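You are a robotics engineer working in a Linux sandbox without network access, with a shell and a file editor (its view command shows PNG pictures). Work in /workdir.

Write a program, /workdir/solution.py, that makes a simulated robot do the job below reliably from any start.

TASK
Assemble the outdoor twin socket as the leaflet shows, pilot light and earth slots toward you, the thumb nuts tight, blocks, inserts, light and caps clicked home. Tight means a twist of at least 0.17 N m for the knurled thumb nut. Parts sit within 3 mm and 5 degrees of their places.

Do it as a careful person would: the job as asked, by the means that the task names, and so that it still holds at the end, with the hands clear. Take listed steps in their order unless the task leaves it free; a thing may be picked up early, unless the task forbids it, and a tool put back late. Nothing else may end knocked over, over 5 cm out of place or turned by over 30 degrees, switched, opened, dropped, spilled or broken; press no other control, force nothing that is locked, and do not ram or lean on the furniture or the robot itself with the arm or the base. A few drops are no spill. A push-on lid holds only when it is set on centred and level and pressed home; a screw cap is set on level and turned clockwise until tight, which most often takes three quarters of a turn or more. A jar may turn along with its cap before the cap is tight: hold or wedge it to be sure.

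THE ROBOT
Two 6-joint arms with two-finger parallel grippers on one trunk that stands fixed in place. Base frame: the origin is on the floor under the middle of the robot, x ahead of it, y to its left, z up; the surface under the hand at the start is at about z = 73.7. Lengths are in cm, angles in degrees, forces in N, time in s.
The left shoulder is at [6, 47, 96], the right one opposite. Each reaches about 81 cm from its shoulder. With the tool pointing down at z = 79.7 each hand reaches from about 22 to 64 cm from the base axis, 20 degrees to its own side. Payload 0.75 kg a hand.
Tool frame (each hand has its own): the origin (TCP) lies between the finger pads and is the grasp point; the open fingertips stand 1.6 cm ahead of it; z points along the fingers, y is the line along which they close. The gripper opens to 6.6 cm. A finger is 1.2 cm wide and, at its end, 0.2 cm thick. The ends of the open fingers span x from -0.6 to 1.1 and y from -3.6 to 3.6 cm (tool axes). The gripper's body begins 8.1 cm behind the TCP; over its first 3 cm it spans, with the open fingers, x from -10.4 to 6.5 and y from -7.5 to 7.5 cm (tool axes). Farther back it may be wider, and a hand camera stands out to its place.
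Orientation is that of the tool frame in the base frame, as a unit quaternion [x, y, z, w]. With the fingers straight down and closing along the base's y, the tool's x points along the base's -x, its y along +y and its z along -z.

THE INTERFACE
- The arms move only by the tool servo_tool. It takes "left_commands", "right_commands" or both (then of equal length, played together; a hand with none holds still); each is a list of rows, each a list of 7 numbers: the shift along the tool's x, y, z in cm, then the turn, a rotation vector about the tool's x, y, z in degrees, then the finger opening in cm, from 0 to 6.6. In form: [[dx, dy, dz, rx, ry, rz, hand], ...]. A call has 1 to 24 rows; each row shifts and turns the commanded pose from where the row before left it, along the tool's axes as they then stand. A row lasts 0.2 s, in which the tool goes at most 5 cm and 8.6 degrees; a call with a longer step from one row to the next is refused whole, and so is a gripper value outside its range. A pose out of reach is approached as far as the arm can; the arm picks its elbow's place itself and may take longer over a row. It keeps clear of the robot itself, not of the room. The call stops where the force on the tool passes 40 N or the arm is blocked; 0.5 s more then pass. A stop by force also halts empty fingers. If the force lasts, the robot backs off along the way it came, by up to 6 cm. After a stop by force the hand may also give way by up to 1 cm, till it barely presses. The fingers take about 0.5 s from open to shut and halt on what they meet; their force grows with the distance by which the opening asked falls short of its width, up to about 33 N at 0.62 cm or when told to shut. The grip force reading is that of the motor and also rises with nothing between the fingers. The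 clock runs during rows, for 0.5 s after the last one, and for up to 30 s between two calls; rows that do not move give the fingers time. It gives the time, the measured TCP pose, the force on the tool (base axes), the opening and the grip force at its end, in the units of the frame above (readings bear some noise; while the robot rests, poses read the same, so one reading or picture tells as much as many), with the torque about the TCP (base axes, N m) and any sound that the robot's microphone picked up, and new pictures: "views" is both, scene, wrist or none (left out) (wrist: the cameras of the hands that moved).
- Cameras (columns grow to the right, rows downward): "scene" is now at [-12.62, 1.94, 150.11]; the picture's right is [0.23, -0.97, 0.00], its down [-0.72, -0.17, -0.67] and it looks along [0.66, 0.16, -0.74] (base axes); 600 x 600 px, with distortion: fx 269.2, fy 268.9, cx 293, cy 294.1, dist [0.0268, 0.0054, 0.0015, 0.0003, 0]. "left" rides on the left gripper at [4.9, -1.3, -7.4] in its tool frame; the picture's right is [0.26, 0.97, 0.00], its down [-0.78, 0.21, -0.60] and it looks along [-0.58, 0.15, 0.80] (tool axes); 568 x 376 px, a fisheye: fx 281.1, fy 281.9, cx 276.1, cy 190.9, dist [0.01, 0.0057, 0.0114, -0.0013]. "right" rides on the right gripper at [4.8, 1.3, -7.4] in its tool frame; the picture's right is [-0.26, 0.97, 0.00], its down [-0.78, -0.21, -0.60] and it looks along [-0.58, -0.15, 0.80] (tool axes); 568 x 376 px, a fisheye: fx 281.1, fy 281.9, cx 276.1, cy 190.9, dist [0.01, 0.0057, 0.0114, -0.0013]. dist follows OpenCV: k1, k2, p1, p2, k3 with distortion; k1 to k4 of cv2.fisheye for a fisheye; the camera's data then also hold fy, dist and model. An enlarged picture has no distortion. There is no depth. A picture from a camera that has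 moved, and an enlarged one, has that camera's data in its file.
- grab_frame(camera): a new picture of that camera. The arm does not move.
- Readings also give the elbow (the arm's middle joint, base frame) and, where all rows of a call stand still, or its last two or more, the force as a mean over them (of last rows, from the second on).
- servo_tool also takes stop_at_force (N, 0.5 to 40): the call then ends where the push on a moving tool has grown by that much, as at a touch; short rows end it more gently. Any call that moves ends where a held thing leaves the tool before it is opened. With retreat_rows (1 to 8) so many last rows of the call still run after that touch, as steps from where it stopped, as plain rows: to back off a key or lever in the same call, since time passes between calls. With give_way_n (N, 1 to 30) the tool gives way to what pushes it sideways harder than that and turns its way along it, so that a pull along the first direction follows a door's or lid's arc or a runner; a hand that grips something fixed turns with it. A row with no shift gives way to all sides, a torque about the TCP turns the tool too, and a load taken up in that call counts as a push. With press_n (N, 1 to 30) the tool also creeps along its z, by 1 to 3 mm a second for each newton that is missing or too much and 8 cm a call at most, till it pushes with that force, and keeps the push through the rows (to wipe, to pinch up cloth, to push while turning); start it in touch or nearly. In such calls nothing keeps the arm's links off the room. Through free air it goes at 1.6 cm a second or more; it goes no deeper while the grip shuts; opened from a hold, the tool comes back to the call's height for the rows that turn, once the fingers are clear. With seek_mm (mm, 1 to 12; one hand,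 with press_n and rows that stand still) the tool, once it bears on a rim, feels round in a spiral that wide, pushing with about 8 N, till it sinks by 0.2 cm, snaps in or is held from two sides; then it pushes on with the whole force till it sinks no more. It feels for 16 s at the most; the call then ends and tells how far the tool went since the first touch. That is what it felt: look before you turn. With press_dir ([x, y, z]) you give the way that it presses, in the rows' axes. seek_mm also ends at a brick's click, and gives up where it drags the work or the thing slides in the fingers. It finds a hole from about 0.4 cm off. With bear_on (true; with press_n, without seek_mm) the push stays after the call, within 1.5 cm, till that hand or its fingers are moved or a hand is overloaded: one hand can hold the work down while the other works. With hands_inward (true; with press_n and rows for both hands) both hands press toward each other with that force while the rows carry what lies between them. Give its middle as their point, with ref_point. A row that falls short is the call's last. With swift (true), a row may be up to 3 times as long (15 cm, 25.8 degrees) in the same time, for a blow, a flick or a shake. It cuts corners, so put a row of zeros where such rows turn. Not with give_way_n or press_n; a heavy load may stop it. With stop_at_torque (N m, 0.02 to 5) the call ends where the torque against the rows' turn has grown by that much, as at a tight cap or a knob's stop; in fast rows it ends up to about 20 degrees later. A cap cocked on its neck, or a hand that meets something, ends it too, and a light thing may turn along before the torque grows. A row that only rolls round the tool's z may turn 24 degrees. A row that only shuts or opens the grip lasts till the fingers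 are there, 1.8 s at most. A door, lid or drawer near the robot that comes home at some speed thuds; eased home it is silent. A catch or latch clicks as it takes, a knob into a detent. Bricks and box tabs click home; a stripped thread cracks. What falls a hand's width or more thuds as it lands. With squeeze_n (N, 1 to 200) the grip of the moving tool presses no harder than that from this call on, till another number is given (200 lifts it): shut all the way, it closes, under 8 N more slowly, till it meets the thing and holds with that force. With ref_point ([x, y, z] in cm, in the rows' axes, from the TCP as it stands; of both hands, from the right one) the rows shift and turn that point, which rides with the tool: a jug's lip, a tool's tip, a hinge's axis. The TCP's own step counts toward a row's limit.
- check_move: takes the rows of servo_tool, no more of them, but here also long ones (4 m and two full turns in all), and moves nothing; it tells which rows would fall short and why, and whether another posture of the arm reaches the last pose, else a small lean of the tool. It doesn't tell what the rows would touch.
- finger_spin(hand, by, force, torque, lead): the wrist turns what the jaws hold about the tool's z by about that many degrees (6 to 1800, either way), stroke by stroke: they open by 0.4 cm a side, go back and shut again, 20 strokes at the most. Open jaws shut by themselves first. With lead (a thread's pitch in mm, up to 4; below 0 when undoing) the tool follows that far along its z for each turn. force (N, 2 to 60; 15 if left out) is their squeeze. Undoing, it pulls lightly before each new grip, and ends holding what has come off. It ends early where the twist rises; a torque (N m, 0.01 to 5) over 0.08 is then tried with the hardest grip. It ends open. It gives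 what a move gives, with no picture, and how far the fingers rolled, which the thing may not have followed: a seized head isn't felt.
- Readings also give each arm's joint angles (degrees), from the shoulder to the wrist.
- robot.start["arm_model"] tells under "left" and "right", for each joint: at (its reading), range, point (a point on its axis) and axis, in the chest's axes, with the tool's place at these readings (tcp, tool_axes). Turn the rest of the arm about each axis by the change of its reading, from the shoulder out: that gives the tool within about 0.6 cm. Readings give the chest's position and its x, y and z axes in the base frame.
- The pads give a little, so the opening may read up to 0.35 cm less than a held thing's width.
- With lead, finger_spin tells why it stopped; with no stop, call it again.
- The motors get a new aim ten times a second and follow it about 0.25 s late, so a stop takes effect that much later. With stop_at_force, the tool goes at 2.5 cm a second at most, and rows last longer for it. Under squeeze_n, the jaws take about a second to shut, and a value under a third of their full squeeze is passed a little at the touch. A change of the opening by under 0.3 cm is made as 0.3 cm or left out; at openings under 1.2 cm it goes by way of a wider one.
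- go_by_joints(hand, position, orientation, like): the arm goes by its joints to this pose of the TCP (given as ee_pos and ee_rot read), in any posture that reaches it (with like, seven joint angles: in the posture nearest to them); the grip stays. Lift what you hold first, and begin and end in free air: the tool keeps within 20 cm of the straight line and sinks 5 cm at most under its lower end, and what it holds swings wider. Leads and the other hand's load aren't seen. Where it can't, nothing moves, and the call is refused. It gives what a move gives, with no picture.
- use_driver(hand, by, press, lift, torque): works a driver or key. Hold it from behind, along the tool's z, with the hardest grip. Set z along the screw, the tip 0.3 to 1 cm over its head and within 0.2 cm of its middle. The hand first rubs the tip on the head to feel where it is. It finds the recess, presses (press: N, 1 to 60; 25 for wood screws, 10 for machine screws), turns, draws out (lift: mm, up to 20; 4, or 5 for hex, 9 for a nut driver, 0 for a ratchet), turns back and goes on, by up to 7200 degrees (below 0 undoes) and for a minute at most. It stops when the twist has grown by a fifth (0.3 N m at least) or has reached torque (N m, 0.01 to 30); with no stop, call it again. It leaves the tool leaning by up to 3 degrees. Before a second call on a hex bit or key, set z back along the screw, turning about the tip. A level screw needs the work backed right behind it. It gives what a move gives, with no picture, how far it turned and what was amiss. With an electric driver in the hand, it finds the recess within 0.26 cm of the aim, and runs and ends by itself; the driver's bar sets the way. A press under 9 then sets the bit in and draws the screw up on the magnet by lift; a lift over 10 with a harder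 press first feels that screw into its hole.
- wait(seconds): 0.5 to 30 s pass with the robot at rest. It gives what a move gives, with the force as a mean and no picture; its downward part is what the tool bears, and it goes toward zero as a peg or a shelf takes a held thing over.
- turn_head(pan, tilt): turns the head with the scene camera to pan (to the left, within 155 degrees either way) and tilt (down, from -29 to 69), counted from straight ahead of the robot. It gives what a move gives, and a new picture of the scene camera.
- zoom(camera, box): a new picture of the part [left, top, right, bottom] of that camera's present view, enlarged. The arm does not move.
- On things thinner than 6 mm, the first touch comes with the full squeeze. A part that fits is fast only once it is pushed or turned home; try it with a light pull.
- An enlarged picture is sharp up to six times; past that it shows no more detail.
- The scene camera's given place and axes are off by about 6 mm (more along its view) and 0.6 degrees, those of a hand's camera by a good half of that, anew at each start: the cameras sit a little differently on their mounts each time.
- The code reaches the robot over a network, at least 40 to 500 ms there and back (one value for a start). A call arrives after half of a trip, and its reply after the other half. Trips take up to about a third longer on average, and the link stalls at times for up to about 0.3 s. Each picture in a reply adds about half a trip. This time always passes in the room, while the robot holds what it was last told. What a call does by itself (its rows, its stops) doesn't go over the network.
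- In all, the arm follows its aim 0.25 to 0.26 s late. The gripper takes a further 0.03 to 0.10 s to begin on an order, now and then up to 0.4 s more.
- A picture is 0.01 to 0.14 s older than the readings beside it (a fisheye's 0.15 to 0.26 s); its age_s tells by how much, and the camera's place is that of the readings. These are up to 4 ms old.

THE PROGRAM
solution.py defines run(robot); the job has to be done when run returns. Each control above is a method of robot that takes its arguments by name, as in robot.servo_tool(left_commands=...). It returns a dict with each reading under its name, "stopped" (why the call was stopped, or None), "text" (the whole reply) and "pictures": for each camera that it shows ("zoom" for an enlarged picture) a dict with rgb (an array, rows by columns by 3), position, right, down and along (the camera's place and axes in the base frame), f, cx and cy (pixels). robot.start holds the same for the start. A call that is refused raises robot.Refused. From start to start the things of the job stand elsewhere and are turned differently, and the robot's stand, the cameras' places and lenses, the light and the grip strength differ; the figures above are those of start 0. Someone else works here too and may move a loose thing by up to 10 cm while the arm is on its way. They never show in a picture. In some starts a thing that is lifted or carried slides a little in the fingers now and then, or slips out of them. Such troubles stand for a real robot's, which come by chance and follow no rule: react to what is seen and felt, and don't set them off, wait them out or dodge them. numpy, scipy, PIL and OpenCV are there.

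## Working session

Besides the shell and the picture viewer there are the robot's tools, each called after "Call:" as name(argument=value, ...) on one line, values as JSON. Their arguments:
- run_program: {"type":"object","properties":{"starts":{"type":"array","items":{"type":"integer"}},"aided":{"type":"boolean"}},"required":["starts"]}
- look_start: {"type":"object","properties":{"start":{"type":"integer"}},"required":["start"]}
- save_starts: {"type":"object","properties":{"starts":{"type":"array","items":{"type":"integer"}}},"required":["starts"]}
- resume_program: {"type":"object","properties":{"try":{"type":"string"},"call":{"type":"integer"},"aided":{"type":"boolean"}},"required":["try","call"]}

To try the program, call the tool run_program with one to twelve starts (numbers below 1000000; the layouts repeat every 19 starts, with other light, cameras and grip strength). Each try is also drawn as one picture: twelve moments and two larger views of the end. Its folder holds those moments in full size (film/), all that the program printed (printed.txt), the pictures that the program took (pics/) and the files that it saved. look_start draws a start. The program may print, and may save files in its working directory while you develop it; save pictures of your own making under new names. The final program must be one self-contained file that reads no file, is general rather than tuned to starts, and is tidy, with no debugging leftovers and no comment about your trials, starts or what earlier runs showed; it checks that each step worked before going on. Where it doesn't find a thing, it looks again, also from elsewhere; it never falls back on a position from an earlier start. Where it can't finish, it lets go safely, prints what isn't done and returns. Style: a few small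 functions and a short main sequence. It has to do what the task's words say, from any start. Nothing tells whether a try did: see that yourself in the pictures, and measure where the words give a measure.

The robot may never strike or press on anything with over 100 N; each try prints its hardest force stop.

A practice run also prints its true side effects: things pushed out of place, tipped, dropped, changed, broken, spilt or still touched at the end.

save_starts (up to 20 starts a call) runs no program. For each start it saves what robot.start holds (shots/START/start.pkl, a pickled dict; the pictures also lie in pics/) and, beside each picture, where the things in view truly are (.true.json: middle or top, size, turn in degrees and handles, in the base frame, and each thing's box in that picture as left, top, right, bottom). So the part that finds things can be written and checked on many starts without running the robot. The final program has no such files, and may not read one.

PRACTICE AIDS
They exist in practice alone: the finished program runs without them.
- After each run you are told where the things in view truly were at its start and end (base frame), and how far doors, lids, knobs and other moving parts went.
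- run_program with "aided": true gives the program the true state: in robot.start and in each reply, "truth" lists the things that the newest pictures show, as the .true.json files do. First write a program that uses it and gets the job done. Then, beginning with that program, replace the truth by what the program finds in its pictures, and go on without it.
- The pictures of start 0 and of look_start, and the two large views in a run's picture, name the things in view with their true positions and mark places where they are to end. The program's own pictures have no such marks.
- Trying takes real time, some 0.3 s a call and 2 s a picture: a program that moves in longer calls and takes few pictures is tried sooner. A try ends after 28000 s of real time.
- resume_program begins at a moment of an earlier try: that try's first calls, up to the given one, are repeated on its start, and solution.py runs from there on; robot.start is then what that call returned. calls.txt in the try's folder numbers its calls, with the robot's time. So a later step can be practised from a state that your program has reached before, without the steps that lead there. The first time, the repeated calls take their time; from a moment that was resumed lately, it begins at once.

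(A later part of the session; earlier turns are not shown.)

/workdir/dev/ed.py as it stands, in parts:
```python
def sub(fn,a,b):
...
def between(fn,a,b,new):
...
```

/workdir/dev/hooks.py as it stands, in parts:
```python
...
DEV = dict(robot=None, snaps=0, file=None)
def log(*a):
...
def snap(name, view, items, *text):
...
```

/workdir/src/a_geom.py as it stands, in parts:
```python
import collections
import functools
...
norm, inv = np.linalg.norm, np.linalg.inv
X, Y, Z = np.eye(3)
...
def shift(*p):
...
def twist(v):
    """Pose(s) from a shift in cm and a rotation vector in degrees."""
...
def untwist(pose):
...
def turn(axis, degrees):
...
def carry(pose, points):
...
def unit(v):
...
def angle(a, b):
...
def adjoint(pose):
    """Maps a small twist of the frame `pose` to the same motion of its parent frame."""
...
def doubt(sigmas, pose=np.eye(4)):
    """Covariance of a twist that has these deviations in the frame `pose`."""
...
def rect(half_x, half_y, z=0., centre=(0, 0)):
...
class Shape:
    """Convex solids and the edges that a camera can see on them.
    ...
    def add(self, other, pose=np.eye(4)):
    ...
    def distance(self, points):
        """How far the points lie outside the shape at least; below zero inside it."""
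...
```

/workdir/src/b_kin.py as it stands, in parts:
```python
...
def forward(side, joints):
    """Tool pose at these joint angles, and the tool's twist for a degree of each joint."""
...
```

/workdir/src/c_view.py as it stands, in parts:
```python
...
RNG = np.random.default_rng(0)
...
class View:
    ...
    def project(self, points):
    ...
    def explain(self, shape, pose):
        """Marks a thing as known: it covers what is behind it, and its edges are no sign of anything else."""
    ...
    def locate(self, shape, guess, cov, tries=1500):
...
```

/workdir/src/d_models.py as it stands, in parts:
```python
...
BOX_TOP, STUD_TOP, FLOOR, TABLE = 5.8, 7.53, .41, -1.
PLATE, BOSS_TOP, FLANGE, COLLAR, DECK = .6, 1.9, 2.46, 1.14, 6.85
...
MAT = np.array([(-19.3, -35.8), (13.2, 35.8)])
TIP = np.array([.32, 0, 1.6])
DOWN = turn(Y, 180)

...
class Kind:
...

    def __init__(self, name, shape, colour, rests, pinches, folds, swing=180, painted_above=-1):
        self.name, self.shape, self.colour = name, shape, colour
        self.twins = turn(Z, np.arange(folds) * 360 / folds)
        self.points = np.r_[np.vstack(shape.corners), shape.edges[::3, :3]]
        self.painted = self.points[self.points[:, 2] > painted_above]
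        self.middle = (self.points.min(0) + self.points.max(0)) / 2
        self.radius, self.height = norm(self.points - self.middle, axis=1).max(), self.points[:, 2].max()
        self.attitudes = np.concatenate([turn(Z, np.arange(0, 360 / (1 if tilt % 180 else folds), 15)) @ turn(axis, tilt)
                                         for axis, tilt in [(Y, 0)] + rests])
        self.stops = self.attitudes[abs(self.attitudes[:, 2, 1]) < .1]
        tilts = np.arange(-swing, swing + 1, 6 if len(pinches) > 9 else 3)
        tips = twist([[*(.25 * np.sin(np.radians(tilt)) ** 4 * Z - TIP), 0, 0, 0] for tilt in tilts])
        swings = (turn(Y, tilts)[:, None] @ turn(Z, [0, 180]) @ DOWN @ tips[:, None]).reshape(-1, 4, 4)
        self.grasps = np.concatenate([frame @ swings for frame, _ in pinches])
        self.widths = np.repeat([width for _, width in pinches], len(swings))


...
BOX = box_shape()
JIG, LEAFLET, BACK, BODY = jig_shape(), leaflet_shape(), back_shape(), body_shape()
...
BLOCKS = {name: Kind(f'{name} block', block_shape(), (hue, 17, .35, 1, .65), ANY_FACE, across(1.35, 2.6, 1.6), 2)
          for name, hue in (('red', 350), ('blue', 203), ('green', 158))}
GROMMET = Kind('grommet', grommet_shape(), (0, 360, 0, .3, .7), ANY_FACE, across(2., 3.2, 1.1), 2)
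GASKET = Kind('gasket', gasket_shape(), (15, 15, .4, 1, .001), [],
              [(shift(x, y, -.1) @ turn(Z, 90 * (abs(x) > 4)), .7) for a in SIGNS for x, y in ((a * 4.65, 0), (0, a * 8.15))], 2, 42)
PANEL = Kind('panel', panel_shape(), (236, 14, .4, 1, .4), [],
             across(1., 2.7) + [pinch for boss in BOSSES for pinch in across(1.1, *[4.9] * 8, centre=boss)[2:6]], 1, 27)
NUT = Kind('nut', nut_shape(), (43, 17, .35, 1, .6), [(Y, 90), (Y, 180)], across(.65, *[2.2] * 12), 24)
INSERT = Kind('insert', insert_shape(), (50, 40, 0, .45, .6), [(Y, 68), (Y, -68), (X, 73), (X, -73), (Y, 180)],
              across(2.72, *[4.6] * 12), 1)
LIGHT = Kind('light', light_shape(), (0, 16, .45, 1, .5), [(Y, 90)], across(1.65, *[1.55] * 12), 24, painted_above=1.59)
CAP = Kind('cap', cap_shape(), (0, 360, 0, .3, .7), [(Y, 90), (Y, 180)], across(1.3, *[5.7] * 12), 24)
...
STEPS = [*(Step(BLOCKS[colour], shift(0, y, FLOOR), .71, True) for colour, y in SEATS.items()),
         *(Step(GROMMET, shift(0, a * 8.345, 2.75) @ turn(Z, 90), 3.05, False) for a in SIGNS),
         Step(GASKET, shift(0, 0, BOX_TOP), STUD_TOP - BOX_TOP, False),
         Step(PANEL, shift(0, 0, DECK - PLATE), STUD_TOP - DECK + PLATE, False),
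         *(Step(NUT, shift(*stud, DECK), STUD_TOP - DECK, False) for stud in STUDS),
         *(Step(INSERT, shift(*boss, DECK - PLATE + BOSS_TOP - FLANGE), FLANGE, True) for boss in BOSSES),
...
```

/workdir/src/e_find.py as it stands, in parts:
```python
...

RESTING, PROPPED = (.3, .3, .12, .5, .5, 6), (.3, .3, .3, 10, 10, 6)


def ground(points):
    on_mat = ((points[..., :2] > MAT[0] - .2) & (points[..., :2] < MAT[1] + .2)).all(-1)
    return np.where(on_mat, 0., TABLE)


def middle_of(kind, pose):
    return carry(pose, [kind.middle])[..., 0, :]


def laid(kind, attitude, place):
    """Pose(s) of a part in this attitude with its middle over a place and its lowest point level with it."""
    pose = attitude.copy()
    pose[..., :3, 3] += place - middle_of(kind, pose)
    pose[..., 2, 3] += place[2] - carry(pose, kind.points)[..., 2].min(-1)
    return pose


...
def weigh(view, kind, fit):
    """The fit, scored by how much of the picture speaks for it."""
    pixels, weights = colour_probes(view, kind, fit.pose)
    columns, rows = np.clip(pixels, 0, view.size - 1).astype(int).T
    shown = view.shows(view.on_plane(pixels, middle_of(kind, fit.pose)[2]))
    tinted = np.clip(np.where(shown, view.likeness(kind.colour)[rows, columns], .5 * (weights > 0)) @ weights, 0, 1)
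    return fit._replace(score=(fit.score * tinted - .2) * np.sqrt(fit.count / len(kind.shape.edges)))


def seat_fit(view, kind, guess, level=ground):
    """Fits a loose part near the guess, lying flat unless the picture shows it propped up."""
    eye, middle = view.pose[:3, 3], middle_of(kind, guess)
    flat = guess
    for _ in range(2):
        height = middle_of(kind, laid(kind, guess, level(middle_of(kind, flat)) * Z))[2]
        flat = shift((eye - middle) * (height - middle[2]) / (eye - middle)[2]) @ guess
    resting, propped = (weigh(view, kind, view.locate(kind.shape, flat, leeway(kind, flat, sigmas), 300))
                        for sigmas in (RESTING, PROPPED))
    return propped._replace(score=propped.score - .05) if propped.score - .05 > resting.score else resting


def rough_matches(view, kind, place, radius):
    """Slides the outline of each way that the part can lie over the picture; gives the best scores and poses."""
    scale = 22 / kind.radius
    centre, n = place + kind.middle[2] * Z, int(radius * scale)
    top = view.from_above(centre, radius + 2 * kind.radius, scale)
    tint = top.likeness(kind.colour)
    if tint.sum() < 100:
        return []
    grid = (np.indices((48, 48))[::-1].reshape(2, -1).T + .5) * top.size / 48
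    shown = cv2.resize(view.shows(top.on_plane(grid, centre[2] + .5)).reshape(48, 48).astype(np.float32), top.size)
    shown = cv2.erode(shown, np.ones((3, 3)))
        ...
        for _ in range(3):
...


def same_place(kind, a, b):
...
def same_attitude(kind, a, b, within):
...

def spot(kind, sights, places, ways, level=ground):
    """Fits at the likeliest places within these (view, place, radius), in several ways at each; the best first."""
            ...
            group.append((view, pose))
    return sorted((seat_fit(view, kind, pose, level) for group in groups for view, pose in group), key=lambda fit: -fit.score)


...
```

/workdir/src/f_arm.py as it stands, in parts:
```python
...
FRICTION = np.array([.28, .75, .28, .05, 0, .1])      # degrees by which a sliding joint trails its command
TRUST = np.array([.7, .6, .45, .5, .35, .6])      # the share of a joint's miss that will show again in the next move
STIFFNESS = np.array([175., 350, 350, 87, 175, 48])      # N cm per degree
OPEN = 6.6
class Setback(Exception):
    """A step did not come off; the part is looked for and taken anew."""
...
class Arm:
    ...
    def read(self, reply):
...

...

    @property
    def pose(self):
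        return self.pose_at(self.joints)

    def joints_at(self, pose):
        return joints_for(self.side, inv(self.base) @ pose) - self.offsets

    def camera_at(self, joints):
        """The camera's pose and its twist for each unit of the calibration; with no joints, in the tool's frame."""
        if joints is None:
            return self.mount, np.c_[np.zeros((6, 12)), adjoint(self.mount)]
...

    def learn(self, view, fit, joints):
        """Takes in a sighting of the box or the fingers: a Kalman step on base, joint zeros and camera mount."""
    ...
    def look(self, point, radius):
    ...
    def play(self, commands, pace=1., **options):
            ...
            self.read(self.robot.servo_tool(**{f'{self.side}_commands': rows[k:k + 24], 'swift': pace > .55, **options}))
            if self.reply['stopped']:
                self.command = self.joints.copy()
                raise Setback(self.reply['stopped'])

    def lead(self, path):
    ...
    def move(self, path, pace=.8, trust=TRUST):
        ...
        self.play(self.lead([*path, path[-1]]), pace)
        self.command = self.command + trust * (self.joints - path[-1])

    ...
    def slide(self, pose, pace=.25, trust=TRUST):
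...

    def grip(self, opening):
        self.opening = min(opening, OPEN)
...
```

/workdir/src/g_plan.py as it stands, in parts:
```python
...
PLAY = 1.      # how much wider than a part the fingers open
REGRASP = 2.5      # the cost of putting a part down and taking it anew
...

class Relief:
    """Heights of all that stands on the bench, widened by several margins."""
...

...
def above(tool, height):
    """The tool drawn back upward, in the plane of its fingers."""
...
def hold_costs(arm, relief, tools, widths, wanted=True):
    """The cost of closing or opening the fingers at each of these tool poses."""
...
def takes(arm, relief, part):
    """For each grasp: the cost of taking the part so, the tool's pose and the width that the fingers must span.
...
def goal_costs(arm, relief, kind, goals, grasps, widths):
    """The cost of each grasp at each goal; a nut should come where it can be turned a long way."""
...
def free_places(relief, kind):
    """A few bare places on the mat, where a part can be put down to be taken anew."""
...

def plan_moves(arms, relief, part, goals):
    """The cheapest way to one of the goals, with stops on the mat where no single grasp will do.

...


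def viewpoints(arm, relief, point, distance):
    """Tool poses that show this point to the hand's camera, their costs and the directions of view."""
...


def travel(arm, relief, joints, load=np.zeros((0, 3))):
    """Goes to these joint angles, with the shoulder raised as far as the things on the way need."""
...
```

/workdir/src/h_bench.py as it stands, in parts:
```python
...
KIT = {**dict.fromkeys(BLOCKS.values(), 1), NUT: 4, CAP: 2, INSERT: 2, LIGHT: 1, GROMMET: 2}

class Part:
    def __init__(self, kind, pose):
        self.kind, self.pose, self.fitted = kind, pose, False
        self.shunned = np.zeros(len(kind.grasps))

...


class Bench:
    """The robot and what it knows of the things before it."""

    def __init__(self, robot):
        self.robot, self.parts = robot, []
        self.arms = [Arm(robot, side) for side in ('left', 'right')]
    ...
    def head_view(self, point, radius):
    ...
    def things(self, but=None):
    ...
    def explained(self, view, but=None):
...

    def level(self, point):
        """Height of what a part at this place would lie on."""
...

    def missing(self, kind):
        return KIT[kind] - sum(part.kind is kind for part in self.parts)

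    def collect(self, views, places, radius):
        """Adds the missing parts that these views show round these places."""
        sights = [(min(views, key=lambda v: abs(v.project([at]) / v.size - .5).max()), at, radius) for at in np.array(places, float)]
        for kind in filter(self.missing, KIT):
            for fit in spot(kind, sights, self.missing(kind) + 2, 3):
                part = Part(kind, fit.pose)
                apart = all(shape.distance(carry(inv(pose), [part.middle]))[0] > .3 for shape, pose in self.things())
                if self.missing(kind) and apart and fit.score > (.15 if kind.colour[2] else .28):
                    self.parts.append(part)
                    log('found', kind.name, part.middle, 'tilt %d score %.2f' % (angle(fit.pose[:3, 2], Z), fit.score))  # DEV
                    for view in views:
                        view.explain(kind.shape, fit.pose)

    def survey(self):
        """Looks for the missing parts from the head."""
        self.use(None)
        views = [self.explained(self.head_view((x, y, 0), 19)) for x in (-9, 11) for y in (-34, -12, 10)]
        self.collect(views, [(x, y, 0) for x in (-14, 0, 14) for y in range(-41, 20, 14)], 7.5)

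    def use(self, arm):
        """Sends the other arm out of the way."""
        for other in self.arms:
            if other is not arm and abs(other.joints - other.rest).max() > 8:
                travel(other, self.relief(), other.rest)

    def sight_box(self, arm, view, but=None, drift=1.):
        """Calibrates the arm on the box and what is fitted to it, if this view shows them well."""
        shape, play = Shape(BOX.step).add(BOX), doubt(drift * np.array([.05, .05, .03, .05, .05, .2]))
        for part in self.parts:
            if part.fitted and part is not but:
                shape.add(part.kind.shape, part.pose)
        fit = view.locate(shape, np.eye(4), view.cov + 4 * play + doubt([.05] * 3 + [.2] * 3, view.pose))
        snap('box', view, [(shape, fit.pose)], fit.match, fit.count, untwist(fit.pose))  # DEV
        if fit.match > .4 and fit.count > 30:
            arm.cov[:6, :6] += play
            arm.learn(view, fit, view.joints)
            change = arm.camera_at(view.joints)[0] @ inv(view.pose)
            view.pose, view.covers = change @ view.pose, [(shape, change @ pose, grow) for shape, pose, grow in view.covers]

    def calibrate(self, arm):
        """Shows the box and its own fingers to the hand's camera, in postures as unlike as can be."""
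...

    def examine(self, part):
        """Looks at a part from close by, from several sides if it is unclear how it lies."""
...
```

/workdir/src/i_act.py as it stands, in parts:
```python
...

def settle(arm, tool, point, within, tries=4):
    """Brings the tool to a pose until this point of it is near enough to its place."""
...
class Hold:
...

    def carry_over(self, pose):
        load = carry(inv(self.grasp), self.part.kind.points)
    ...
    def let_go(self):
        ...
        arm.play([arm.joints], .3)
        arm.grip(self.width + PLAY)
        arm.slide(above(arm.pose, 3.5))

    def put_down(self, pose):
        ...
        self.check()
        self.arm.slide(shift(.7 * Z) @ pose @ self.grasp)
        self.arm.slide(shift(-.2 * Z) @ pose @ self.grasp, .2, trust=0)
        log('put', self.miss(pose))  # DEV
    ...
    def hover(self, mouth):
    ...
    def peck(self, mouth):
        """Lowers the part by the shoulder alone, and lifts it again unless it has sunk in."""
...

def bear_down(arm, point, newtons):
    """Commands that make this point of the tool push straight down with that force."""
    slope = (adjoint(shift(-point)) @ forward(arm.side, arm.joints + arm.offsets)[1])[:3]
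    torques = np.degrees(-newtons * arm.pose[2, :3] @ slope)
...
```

View /tmp/m.png

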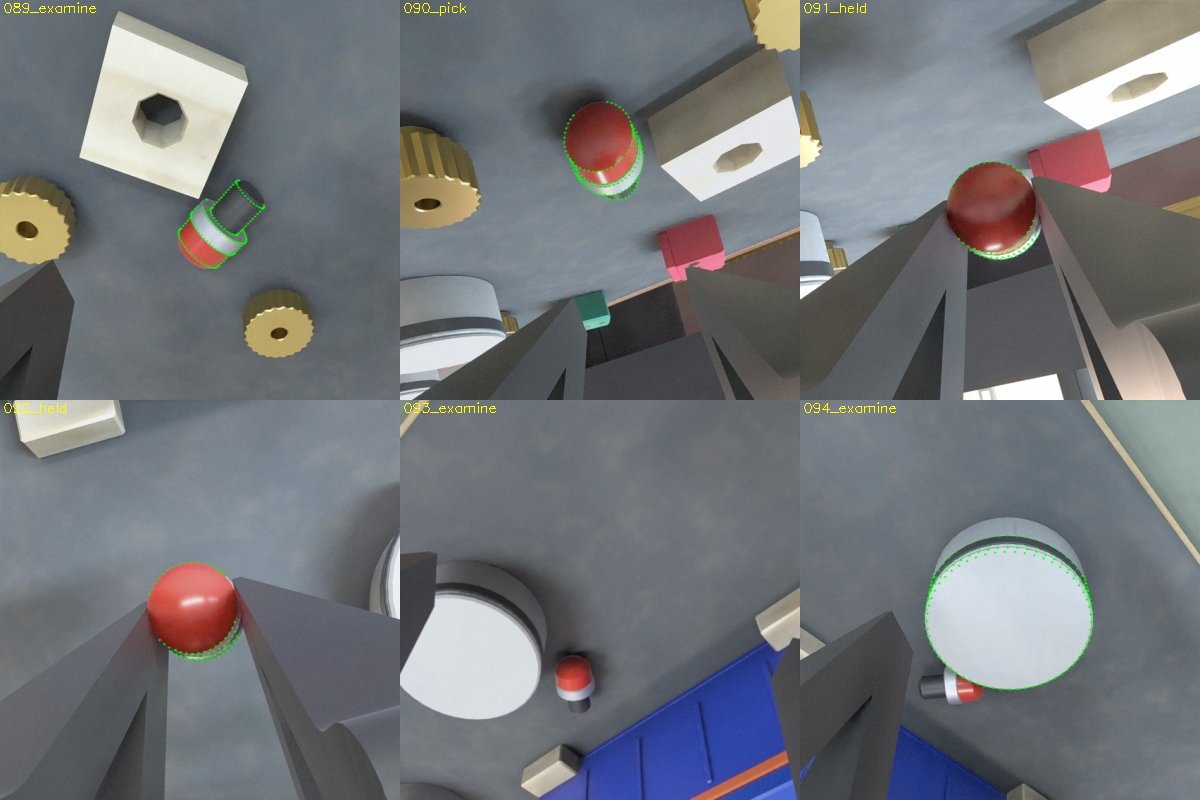

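```bash
cd /workdir && python - <<'E'
exec(open('dev/ed.py').read())
# ---- models
sub('src/d_models.py','folds, swing=180, painted_above=-1):','folds, swing=180, painted_above=-1, stands=True):')
sub('src/d_models.py',"""        self.stops = self.attitudes[abs(self.attitudes[:, 2, 1]) < .1]
""","""        lying = [turn(*rest) @ twin for rest in rests[:1] for twin in self.twins[::max(folds // 4, 1)]]
        self.stops = np.concatenate([HEADINGS[::2] @ way for way in [np.eye(4)] * stands + lying])
""")
sub('src/d_models.py','DOWN = turn(Y, 180)','DOWN, HEADINGS = turn(Y, 180), turn(Z, np.arange(0, 360, 15))')
sub('src/d_models.py',"24, painted_above=1.59)","24,\n             painted_above=1.59, stands=False)")
# ---- finding
between('src/e_find.py','RESTING, PROPPED','def middle_of','''RESTING, PROPPED = (.3, .3, .12, .5, .5, 6), (.3, .3, .3, 10, 10, 6)


def ground(point):
    if (abs(point[:2]) < (5, 8.5)).all():
        return FLOOR
    return 0. if ((point[:2] > MAT[0] - .2) & (point[:2] < MAT[1] + .2)).all() else TABLE


''')
sub('src/e_find.py','def laid(','''def foot_of(kind, pose):
    """The place under the middle of a part, level with its lowest point."""
    return np.r_[middle_of(kind, pose)[:2], carry(pose, kind.points)[:, 2].min()]


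def laid(''')
between('src/e_find.py','def seat_fit','    resting, propped','''def seat_fit(view, kind, guess):
    """Fits a loose part near the guess, lying flat unless the picture shows it propped up."""
    flat, ray = guess, view.pose[:3, 3] - middle_of(kind, guess)
    for _ in range(2):
        foot = foot_of(kind, flat)
        flat = shift(ray * (ground(foot) - foot[2]) / ray[2] * (foot[2] < .7)) @ flat
''')
sub('src/e_find.py','scale = 22 / kind.radius','scale = max(22 / kind.radius, 5)')
sub('src/e_find.py','ways, level=ground):','ways):')
sub('src/e_find.py','seat_fit(view, kind, pose, level)','seat_fit(view, kind, pose)')
sub('src/e_find.py',"""    return fit._replace(score=(fit.score * tinted - .2) * np.sqrt(fit.count / len(kind.shape.edges)))""",
"""    score = (fit.score * tinted - .2) * np.sqrt(fit.count / len(kind.shape.edges))
    return fit._replace(score=score - .02 * (fit.pose[2, 2] < -.7))""")
# ---- arm
sub('src/f_arm.py',"""            if self.reply['stopped']:
                self.command = self.joints.copy()
                raise Setback(self.reply['stopped'])
""","""            if self.reply['stopped'] or 'out of reach' in self.reply['text']:
                self.command = self.joints.copy()
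                raise Setback(self.reply['stopped'] or 'the hand fell short')
""")
sub('src/f_arm.py',"trust * (self.joints - path[-1])","trust * np.clip(self.joints - path[-1], -1.2, 1.2)")
between('src/f_arm.py','    def grip(',None,'''    def grip(self, opening, squeeze=200):
        self.opening = min(opening, OPEN)
        self.play([self.command] * 3, .5, squeeze_n=squeeze)
''')
# ---- planning
sub('src/g_plan.py',"class Relief:","Plan = collections.namedtuple('Plan', 'arm index tool span poses costs')\n\n\nclass Relief:")
sub('src/g_plan.py',"stroke\n\n\nPlan","stroke\nPlan")
between('src/g_plan.py','def plan_moves','def viewpoints','''def stops_for(relief, kind):
    return np.reshape([laid(kind, kind.stops, place) for place in free_places(relief, kind)], (-1, 4, 4))


def plan_moves(arms, relief, part, goals):
    """The cheapest way to one of the goals, with stops on the mat where no single grasp will do.

    Gives the first arm and grasp, all poses where it may put the part (goals first) and the cost by way of each."""
    kind = part.kind
    poses, left = goals, np.zeros(len(goals))
    first, tools, spans = zip(*(takes(arm, relief, part) for arm in arms))
    costs = [goal_costs(arm, relief, kind, goals, kind.grasps, kind.widths) for arm in arms]
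    onward = lambda: [(cost + left[:, None]).min(0) for cost in costs]
    if np.min(np.add(first, onward())) > np.min(first) + np.min(costs) + REGRASP:
        stops = stops_for(relief, kind)
        poses, left = np.r_[goals, stops], np.r_[left, np.full(len(stops), np.inf)]
        costs = [np.r_[cost, hold_costs(arm, relief, stops[:, None] @ kind.grasps, kind.widths)] for arm, cost in zip(arms, costs)]
        for _ in range(3):
            left = np.minimum(left, REGRASP + np.min([(cost + rest).min(1) for cost, rest in zip(costs, onward())], 0))
    total = np.add(first, onward())
    if not np.isfinite(total.min()):
        raise Setback('no grasp takes it to its place')
    which, index = np.unravel_index(total.argmin(), total.shape)
    log('plan', arms[which].side, 'cost %.1f take %.1f' % (total.min(), first[which][index]), 'w', kind.widths[index], 'tilt %d' % angle(-Z, tools[which][index][:3, 2]), 'skew', untwist(inv(part.pose @ kind.grasps[index]) @ tools[which][index])[3:].round(), arms[which].joints_at(tools[which][index]).round())  # DEV
    return Plan(arms[which], index, inv(part.pose) @ tools[which][index], spans[which][index], poses, costs[which][:, index] + left)


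''')
# ---- bench
between('src/h_bench.py','KIT =','class Part','''KIT = {PANEL: 1, GASKET: 1, **dict.fromkeys(BLOCKS.values(), 1), NUT: 4, CAP: 2, INSERT: 2, LIGHT: 1, GROMMET: 2}
NOOKS = [(11, -5, 0), (11, 6, 0), (0, 0, FLOOR)]      # what the box hides from the head
EVERYWHERE = [(x, y, 0) for y in range(-42, 40, 13) for x in (-14, -1, 12)]


''')
between('src/h_bench.py','    @property\n    def middle','class Bench','''    @property
    def middle(self):
        return middle_of(self.kind, self.pose)

    @property
    def foot(self):
        return foot_of(self.kind, self.pose)


''')
sub('src/h_bench.py',"self.robot, self.parts = robot, []","self.robot, self.parts, self.refuted, self.hold = robot, [], [], None")
between('src/h_bench.py','    def level(','    def use(','''    def missing(self, kind):
        return KIT[kind] - sum(part.kind is kind for part in self.parts)

    def loose(self, kind=None):
        return [part for part in self.parts if not part.fitted and kind in (None, part.kind)]

    def collect(self, views, places, radius):
        """Adds the missing parts that these views show round these places."""
        sights = [(min(views, key=lambda v: abs(v.project([at]) / v.size - .5).max()), at, radius) for at in np.array(places, float)]
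        for kind in filter(self.missing, KIT):
            for fit in spot(kind, sights, self.missing(kind) + 2, 3):
                part = Part(kind, fit.pose)
                apart = all(shape.distance(carry(inv(pose), [part.middle]))[0] > .2 for shape, pose in self.things())
                doubts = sum(other.kind is kind and same_place(kind, other.pose, part.pose) for other in self.refuted)
                if self.missing(kind) and apart and fit.score > (.15 if kind.colour[2] else .28) + .05 * doubts ** 2:
                    self.parts.append(part)
                    log('found', kind.name, part.middle, 'tilt %d score %.2f' % (angle(fit.pose[:3, 2], Z), fit.score))  # DEV
                    for view in views:
                        view.explain(kind.shape, fit.pose)

    def survey(self):
        """Looks for the missing parts from the head."""
        self.use(None)
        view = self.head_view((0, 0, 0), 52)
        view.covers = [(part.kind.shape, part.pose, 0) for part in self.parts]
        self.jig = self.jig @ view.locate(JIG, np.eye(4), doubt([.5, .5, .02, .02, .02, 1])).pose
        views = [self.explained(self.head_view((x, y, 0), 19)) for x in (-9, 11) for y in (-34, -12, 10, 30)]
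        self.collect(views, [(x, y, 0) for x in (-14, 0, 14) for y in range(-41, 40, 14)], 7.5)

    def peer(self, place):
        """Looks for the missing parts round a place with a hand's camera."""
        places = [np.array([*place[:2], ground(np.array(place))])]
        if (abs(places[0][:2]) < (7, 10.5)).all():
            places += [places[0] * (1, 1, 0) + (DECK + z) * Z for z in (2, -.8, .6)]
        _, view = next(self.close_ups(places[-1], 21, 12))
        self.collect([self.explained(view)], places, 8.)
        snap('peer', view, [(p.kind.shape, p.pose) for p in self.loose()], place)  # DEV

    def search(self, kinds, places):
        """Looks at these places in turn (None: from the head) while a part of these kinds is missing."""
        for place in places:
            if any(map(self.missing, kinds)):
                self.survey() if place is None else self.peer(place)

    def confirm(self, part):
        """Looks at a part from close by; if it is not there any more, looks for it elsewhere."""
        if not self.examine(part):
            self.parts.remove(part)
            self.search([part.kind], [part.middle])
            self.refuted.append(part)
            self.search([part.kind], [None, *NOOKS])
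            raise Setback('it is not where it was')

    def nearest(self, kind, goal):
        if not self.loose(kind):
            self.search([kind], [None, *NOOKS, *EVERYWHERE])
        return min(self.loose(kind), key=lambda part: norm(part.middle - goal[:3, 3]), default=None)

''')
between('src/h_bench.py','    def sight_box','    def calibrate','''    def sight_box(self, arm, view, drift=1.):
        """Calibrates the arm on the box and what is fitted to it, if this view shows them well."""
        shape, play = Shape(BOX.step).add(BOX), doubt(drift * np.array([.05, .05, .03, .05, .05, .2]))
        for part in self.parts:
            if part.fitted:
                shape.add(part.kind.shape, part.pose)
        fit = view.locate(shape, np.eye(4), view.cov + 4 * play + doubt([.05] * 3 + [.2] * 3, view.pose))
        if fit.match < .55:
            shoved = doubt([.6, .6, .1, .3, .3, 2])
            wide = view.locate(shape, np.eye(4), view.cov + shoved, 3000)
            fit, play = (wide, shoved) if wide.match > fit.match + .1 else (fit, play)
        snap('box', view, [(shape, fit.pose)], fit.match, fit.count, untwist(fit.pose))  # DEV
        if fit.match > .4 and fit.count > 30:
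            for each in self.arms:
                each.cov[:6, :6] += play
            arm.learn(view, fit, view.joints)
            change = arm.camera_at(view.joints)[0] @ inv(view.pose)
            view.pose, view.covers = change @ view.pose, [(shape, change @ pose, grow) for shape, pose, grow in view.covers]

''')
between('src/h_bench.py','    def examine',None,'''    def close_ups(self, point, distance, radius):
        """Yields the arm that sees this point best and its view of it, from another side each time."""
        relief = self.relief()
        options = [(arm, *viewpoints(arm, relief, point, distance)) for arm in self.arms]
        arm, tools, costs, directions = min(options, key=lambda o: np.sort(o[2])[:80].clip(0, 9).mean() + .7 * o[0].resting)
        self.use(arm)
        costs += RNG.uniform(0, .3, len(costs))
        while np.isfinite(costs.min()):
            best = np.argmin(costs + abs(arm.joints_at(tools) - arm.joints).max(1) / 200)
            costs += 32 * (directions @ directions[best] - .75).clip(0)
            arm.opening = OPEN
            travel(arm, relief, arm.joints_at(tools[best]))
            yield arm, arm.look(point, radius)

    def examine(self, part):
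        """Finds out just how a part lies, from several sides if one leaves it unclear."""
        kind, ways = part.kind, []
        for _, view in itertools.islice(self.close_ups(part.middle, 12 + kind.radius * 1.5, kind.radius + 3.5), 3):
            self.explained(view, part)
            if ways:
                fits = [seat_fit(view, kind, way.pose) for way in ways]
                ways = [fit._replace(score=fit.score + way.score) for fit, way in zip(fits, ways)]
            else:
                ways = spot(kind, [(view, part.foot, 2.)], 1, 7) + [seat_fit(view, kind, part.pose)]
            ways.sort(key=lambda way: -way.score)
            ways = [way for k, way in enumerate(ways) if not any(same_attitude(kind, way.pose, w.pose, 20) for w in ways[:k])]
            snap('examine', view, [(kind.shape, w.pose) for w in ways[:1]], kind.name, 'tilt %d' % angle(ways[0].pose[:3, 2], Z), np.array([(w.score, w.match) for w in ways[:3]]).ravel())  # DEV
            if ways[0].score < .1:
                return False
            part.pose = ways[0].pose
            if len(ways) == 1 or ways[0].score > ways[1].score + .05:
                break
        return bool(ways)

    def inspect(self, arm, part, step):
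        """How a part sits in its seat, as a twist from its goal; None if it is not there."""
        kind, view = part.kind, arm.look(middle_of(part.kind, step.goal), max(8, part.kind.radius + 2))
        view.covers.append((kind.shape, part.pose, .2))
        self.sight_box(arm, view)
        view.covers[1:] = [(shape, pose, -.05) for shape, pose in self.things(part)]
        guesses = [part.pose, *(shift(share * step.entry * Z) @ step.goal for share in (0, .3, .6))]
        fit = max((view.locate(kind.shape, guess, doubt([.1, .1, .2, 2, 2, 2]), 600) for guess in guesses), key=lambda f: f.score)
        off = min(untwist(inv(step.goal) @ fit.pose @ kind.twins), key=norm)
        snap('inspect', view, [(kind.shape, fit.pose)], kind.name, fit.match, fit.count, weigh(view, kind, fit).score, off)  # DEV
        if fit.match > .45:
            part.pose = fit.pose
            if norm(off[:2]) < .4 and norm(off[3:5]) < 9 and off[2] < step.entry:
                return off
''')
sub('src/h_bench.py',"if other is not arm and abs(other.joints - other.rest).max() > 8:","if other is not arm and not other.resting:")
sub('src/h_bench.py',"""        _, view = next(self.close_ups(places[-1], 21, 12))
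        self.collect([self.explained(view)], places, 8.)
        snap(""","""        for _, view in itertools.islice(self.close_ups(places[-1], 21, 12), 1):
            self.collect([self.explained(view)], places, 8.)
            snap(""")
sub('src/f_arm.py',"    def joints_at(","""    @property
    def resting(self):
        return abs(self.joints - self.rest).max() < 8

    def joints_at(""")
# ---- handling
between('src/i_act.py','def settle','    def carry_over','''def settle(arm, tool, point, within):
    """Brings the tool to a pose until this point of it is near enough to its place."""
    for slack in (1, 1, 1, 1.2, 1.5, 2):
        miss = (carry(arm.pose, [point]) - carry(tool, [point]))[0]
        log('      settle', miss, arm.joints - arm.joints_at(tool))  # DEV
        if norm(miss / within) < slack:
            return
        arm.slide(tool, trust=TRUST * (slack < 1.5))
    raise Setback('the hand does not get there')


def bear_down(arm, point, newtons, way=-Z):
    """Commands that make this point of the tool push with that force."""
    slope = (adjoint(shift(-point)) @ forward(arm.side, arm.joints + arm.offsets)[1])[:3]
    torques = np.degrees(newtons * way @ arm.pose[:3, :3] @ slope)
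    return arm.joints + torques / STIFFNESS + FRICTION * np.clip(torques / 50, -1, 1)


def press(arm, point, most):
    """Presses ever harder, leaning toward the middle of the box, until something clicks; tells whether it did."""
    clicks, way = arm.clicks, unit(-Z - .04 * X * carry(arm.pose, [point])[0])
    for newtons in range(6, 2 * most, 5):
        arm.play([bear_down(arm, point, newtons, way)] * 4, .3)
        log('   push', newtons, carry(arm.pose, [point])[0], arm.force, arm.width)  # DEV
        if arm.clicks > clicks or (norm(arm.force) > most and newtons > most - 6):
            break
    arm.play([bear_down(arm, point, 2)] * 2, .3)
    return arm.clicks > clicks


class Hold:
    """A part in a hand."""

    def __init__(self, bench, part, plan):
        arm, kind, straight = plan.arm, part.kind, part.kind.grasps[plan.index]
        self.bench, self.arm, self.part, self.width = bench, arm, part, kind.widths[plan.index]
        part.shunned += 2. * (norm(kind.grasps - straight, axis=(1, 2)) < 1)
        bench.use(arm)
        arm.opening = min(plan.span + PLAY, OPEN)
        travel(arm, bench.relief(), arm.joints_at(above(part.pose @ plan.tool, 3.5)))
        view = bench.explained(arm.look(part.middle, kind.radius + 3), part)
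        fit = seat_fit(view, kind, part.pose)
        snap('pick', view, [(kind.shape, fit.pose)], fit.match, fit.count, untwist(inv(part.pose) @ fit.pose))  # DEV
        if fit.count > 30:
            if fit.match < .38:
                raise Setback('it is not where it was')
            part.pose = fit.pose
        self.origin, tool = part.pose, part.pose @ plan.tool
        settle(arm, above(tool, 1.6), TIP, (.3, .3, .6))
        settle(arm, tool, TIP, (.25, .25, .22))
        off = untwist(shift(-TIP) @ inv(part.pose @ straight) @ arm.pose @ shift(TIP)) * (1, 0, 1, 0, 1, 0)
        self.first_grasp = self.grasp = straight @ shift(TIP) @ twist(off) @ shift(-TIP)
        bench.hold = self
        arm.grip(0)
        log('gripped', arm.width, 'of', self.width, 'force', arm.reply[arm.side + '_grip_force'], 'off', off)  # DEV
        if self.has_it():
            arm.slide(above(tool, 2.5))
        self.check()
        part.shunned /= 2

    def has_it(self):
        return abs(self.arm.width - self.width + .1) < min(.5, .4 * self.width)

    def check(self, at_box=False):
        """Makes sure that the part is in the fingers, and sees how it sits there."""
        arm, kind = self.arm, self.part.kind
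        if not self.has_it():
            raise Setback('it is not in the fingers')
        view = arm.look(middle_of(kind, arm.pose @ inv(self.grasp)), max(kind.radius + 2, 6.5 * at_box))
        tool, play = view.covers[0][1], doubt((.15, .05, .15, 1.5, 4, 1.5), self.grasp @ shift(TIP))
        fit, slid = (view.locate(kind.shape, tool @ inv(self.grasp), k * play, tries) for k, tries in ((1, 600), (9, 1500)))
        fit = slid if slid.match > fit.match + .06 else fit
        snap('held', view, [(kind.shape, fit.pose)], fit.match, untwist(shift(-TIP) @ inv(tool) @ fit.pose @ self.grasp @ shift(TIP)), 'w', arm.width, 'SLID' * (fit is slid))  # DEV
        if fit.match < .3:
            raise Setback('it has slipped')
        self.grasp = inv(fit.pose) @ tool
        if at_box:
            view.covers.append((kind.shape, fit.pose, .1))
            self.bench.sight_box(arm, view)
        self.part.pose = arm.pose @ inv(self.grasp)

    def costs_at(self, poses):
        return hold_costs(self.arm, self.bench.relief(self.part), above(poses @ self.grasp, .3), np.array([self.width - .3]))

''')
sub('src/i_act.py',"""        arm.grip(self.width + PLAY)
        arm.slide""","""        arm.grip(max(self.width, arm.width) + PLAY)
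        self.bench.hold = None
        arm.slide""")
sub('src/i_act.py',"""        self.arm.slide(shift(.7 * Z) @ pose @ self.grasp)
        self.arm.slide(shift(-.2 * Z) @ pose @ self.grasp, .2, trust=0)""","""        settle(self.arm, shift(.7 * Z) @ pose @ self.grasp, TIP, (.5, .5, .4))
        self.arm.slide(shift(-.25 * Z) @ pose @ self.grasp, .2, trust=0)""")
s=open('src/i_act.py').read(); s=s[:s.rindex('\n\ndef bear_down')]
s+='''
    def insert(self, goal, entry):
        """Finds the seat by touch and lowers the part into it."""
        mouth = shift(entry * Z) @ goal
        self.carry_over(shift(2 * Z) @ mouth)
        for _ in range(6):
            self.hover(mouth)
            if angle(self.grasp[:3, 2], self.first_grasp[:3, 2]) > 8 and np.isinf(self.costs_at(goal[None])[0]):
                raise Setback('it has turned in the fingers')
            if any(self.peck(mouth) for _ in range(4)):
                return self.arm.slide(shift(-.3 * Z) @ goal @ self.grasp, .1, trust=0)
        raise Setback('it does not go in')
'''
open('src/i_act.py','w').write(s)
E
cat > src/k_main.py <<'E'


# ---------------------------------------------------------------- the job

def fetch(bench, part, goals):
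    """Takes a part so that it can go to one of the goals; gives the hold and that goal."""
    for _ in range(5):
        bench.confirm(part)
        plan = plan_moves(bench.arms, bench.relief(part), part, goals)
        hold = Hold(bench, part, plan)
        best = np.argmin(plan.costs + hold.costs_at(plan.poses).clip(0, 12) / 2)
        log('place', best, len(goals), plan.costs[best], untwist(plan.poses[best]), hold.arm.joints_at(plan.poses[best] @ hold.grasp).round())  # DEV
        if best < len(goals):
            return hold, goals[best]
        hold.put_down(plan.poses[best])
    raise Setback('no grasp takes it to its place')


def set_aside(bench, part):
    for place in free_places(bench.relief(), part.kind)[:1]:
        hold, pose = fetch(bench, part, laid(part.kind, HEADINGS @ part.kind.stops[0], place))
        hold.put_down(pose)


def take_cost(bench, part, steps_done=()):
    relief = Relief(bench.things(part) + [(step.kind.shape, step.goal) for step in steps_done])
    return min(takes(arm, relief, part)[0].min() for arm in bench.arms)


def recover(bench, why):
    """After a setback: puts down what is still held, and lifts the open hands."""
    log('SETBACK', why)  # DEV
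    hold = bench.hold
    if hold:
        part, arm = hold.part, hold.arm
        with contextlib.suppress(Setback):
            if hold.has_it():
                arm.slide(shift(3 * Z) @ arm.pose)
                poses = np.r_[[hold.origin], stops_for(bench.relief(part), part.kind)]
                hold.put_down(poses[hold.costs_at(poses).argmin()])
        with contextlib.suppress(Setback):
            if bench.hold:
                hold.let_go()
    bench.hold = None
    for arm in bench.arms:
        with contextlib.suppress(Setback):
            if not arm.resting:
                arm.grip(max(arm.opening, arm.width + PLAY * (arm.opening == 0)))
                arm.slide(above(arm.pose, 3))


def clear_the_back(bench):
    """Brings forward the parts that the socket would put out of reach as it grows."""
    for _ in range(8):
        threatened = {}
        for part in bench.loose():
            if norm(part.middle) < 20:
                last = max(k for k, step in enumerate(STEPS) if step.kind is part.kind)
                now = take_cost(bench, part)
                if take_cost(bench, part, STEPS[:last]) > max(now + 1, 5):
                    threatened[part] = now
        log('threatened', [(p.kind.name, p.middle, round(c, 1)) for p, c in threatened.items()])  # DEV
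        if not threatened:
            return
        try:
            set_aside(bench, min(threatened, key=threatened.get))
        except Setback as why:
            recover(bench, why)


def push_home(bench, part, most):
    """Presses on the top of a seated part with the fingertips; gives the arm and whether the part clicked."""
    kind, relief = part.kind, bench.relief()
    spots = carry(part.pose, kind.height * Z[None] if kind.radius < 5 else rect(4.65, 5.6, .4))
    poses = turn(Z, np.arange(0, 360, 20))[:, None, None] @ turn(Y, np.arange(0, 46, 5))[:, None] @ HEADINGS[::2]
    tools = shift(spots[spots[:, 2].argmax()] + .9 * Z) @ poses.reshape(-1, 4, 4) @ DOWN @ shift(-TIP)
    costs = np.array([hold_costs(arm, relief, tools, np.array([.6 - PLAY])) for arm in bench.arms])
    which, best = np.unravel_index(costs.argmin(), costs.shape)
    arm, tool = bench.arms[which], tools[best]
    if np.isinf(costs.min()):
        raise Setback('the fingers do not get at it')
    bench.use(arm)
    arm.opening = .6
    travel(arm, relief, arm.joints_at(above(tool, 2)))
    bench.sight_box(arm, arm.look(part.middle, 8))
    settle(arm, tool, TIP, (.15, .15, .3))
    arm.slide(above(tool, -.9), .1, trust=0)
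    clicked = press(arm, TIP, most)
    arm.slide(above(tool, 3))
    arm.grip(OPEN)
    return arm, clicked


def bring(bench, part, step):
    """Takes a loose part to its seat and presses it in; gives the arm and whether the part clicked."""
    if np.isinf(take_cost(bench, part)) and len(bench.loose()) > 1:
        set_aside(bench, sorted(bench.loose(), key=lambda other: norm(other.middle - part.middle))[1])
    hold, goal = fetch(bench, part, step.goal @ part.kind.twins)
    arm, clicks = hold.arm, hold.arm.clicks
    if part.kind is NUT:
        start_nut(hold, goal, step.entry)
    else:
        hold.insert(goal, step.entry)
        press(arm, inv(hold.grasp)[:3, 3] if step.clicks else TIP, 28 if step.clicks else 8)
    part.clicked = arm.clicks > clicks
    hold.let_go()
    return arm


def finish(bench, arm, part, step):
    """Makes sure that a seated part is home: tight, clicked or level."""
    for _ in range(4):
        off = bench.inspect(arm, part, step)
        if off is None:
            raise Setback('it is not in its seat')
        if part.kind is NUT:
            return tighten(bench, part, step)
        if off[2] < .25 and norm(off[3:5]) < 4 and part.clicked >= step.clicks:
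            return
        arm, clicked = push_home(bench, part, 33 if step.clicks else 12)
        part.clicked |= clicked
    raise Setback('it does not go home')


def carry_out(bench, step):
    """Does one step of the leaflet, trying anew after setbacks; tells whether it is done."""
    for _ in range(8):
        try:
            part, arm = bench.nearest(step.kind, step.goal), None
            if part is None:
                return False
            if norm(part.middle - middle_of(step.kind, step.goal)) < step.entry + 1:
                for looker, _ in itertools.islice(bench.close_ups(part.middle, 13 + step.kind.radius, 8), 1):
                    arm = None if bench.inspect(looker, part, step) is None else looker
            finish(bench, arm or bring(bench, part, step), part, step)
            part.pose, part.fitted = step.goal, True
            return True
        except Setback as why:
            recover(bench, why)
    return False


def prepare(robot):
    bench = Bench(robot)
    bench.survey()
    for arm in bench.arms:
        bench.calibrate(arm)
    bench.search(KIT, [*NOOKS, None])
    clear_the_back(bench)
    return bench


def run(robot):
    bench = prepare(robot)
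    left = list(itertools.dropwhile(lambda step: carry_out(bench, step), STEPS))
    bench.use(None)
    print('Not done: ' + ', '.join(step.kind.name for step in left) if left else 'The socket is assembled.')
E
sed -i 's/^import collections$/import collections\nimport contextlib/' src/a_geom.py
sed -i 's/self.kind, self.pose, self.fitted = kind, pose, False/self.kind, self.pose, self.fitted, self.clicked = kind, pose, False, False/' src/h_bench.py
python - <<'E'
import pickle
d=pickle.load(open('/workdir/runs/006_start0/survey.pkl','rb'))
t=d[0]['truth']; print(type(t), t.keys() if isinstance(t,dict) else '')
for x in (t['things'] if isinstance(t,dict) else t)[:30]:
    if 'nut' in x['name'] or 'box' in x['name'] or 'panel' in x['name']: print(x)
E
```

```text
<class 'list'> 
{'name': 'blue socket panel', 'centre': [49.6, 40.9, 76.9], 'size': [17.0, 10.0, 2.0], 'yaw': -87.0, 'tilt': 0, 'foot_top_z': [75.9, 77.9]}
{'name': 'knurled thumb nut', 'centre': [38.9, -19.4, 75.4], 'size': [2.2, 2.2, 1.3], 'yaw': -117.0, 'tilt': 0, 'foot_top_z': [74.7, 76.0]}
{'name': 'knurled thumb nut', 'centre': [54.4, 16.0, 75.4], 'size': [2.2, 2.2, 1.3], 'yaw': -72.0, 'tilt': 0, 'foot_top_z': [74.7, 76.0]}
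{'name': 'knurled thumb nut', 'centre': [39.0, -10.0, 75.4], 'size': [2.2, 2.2, 1.3], 'yaw': 167.0, 'tilt': 0, 'foot_top_z': [74.7, 76.0]}
{'name': 'knurled thumb nut', 'centre': [47.1, -14.3, 75.4], 'size': [2.2, 2.2, 1.3], 'yaw': -87.0, 'tilt': 0, 'foot_top_z': [74.7, 76.0]}
```

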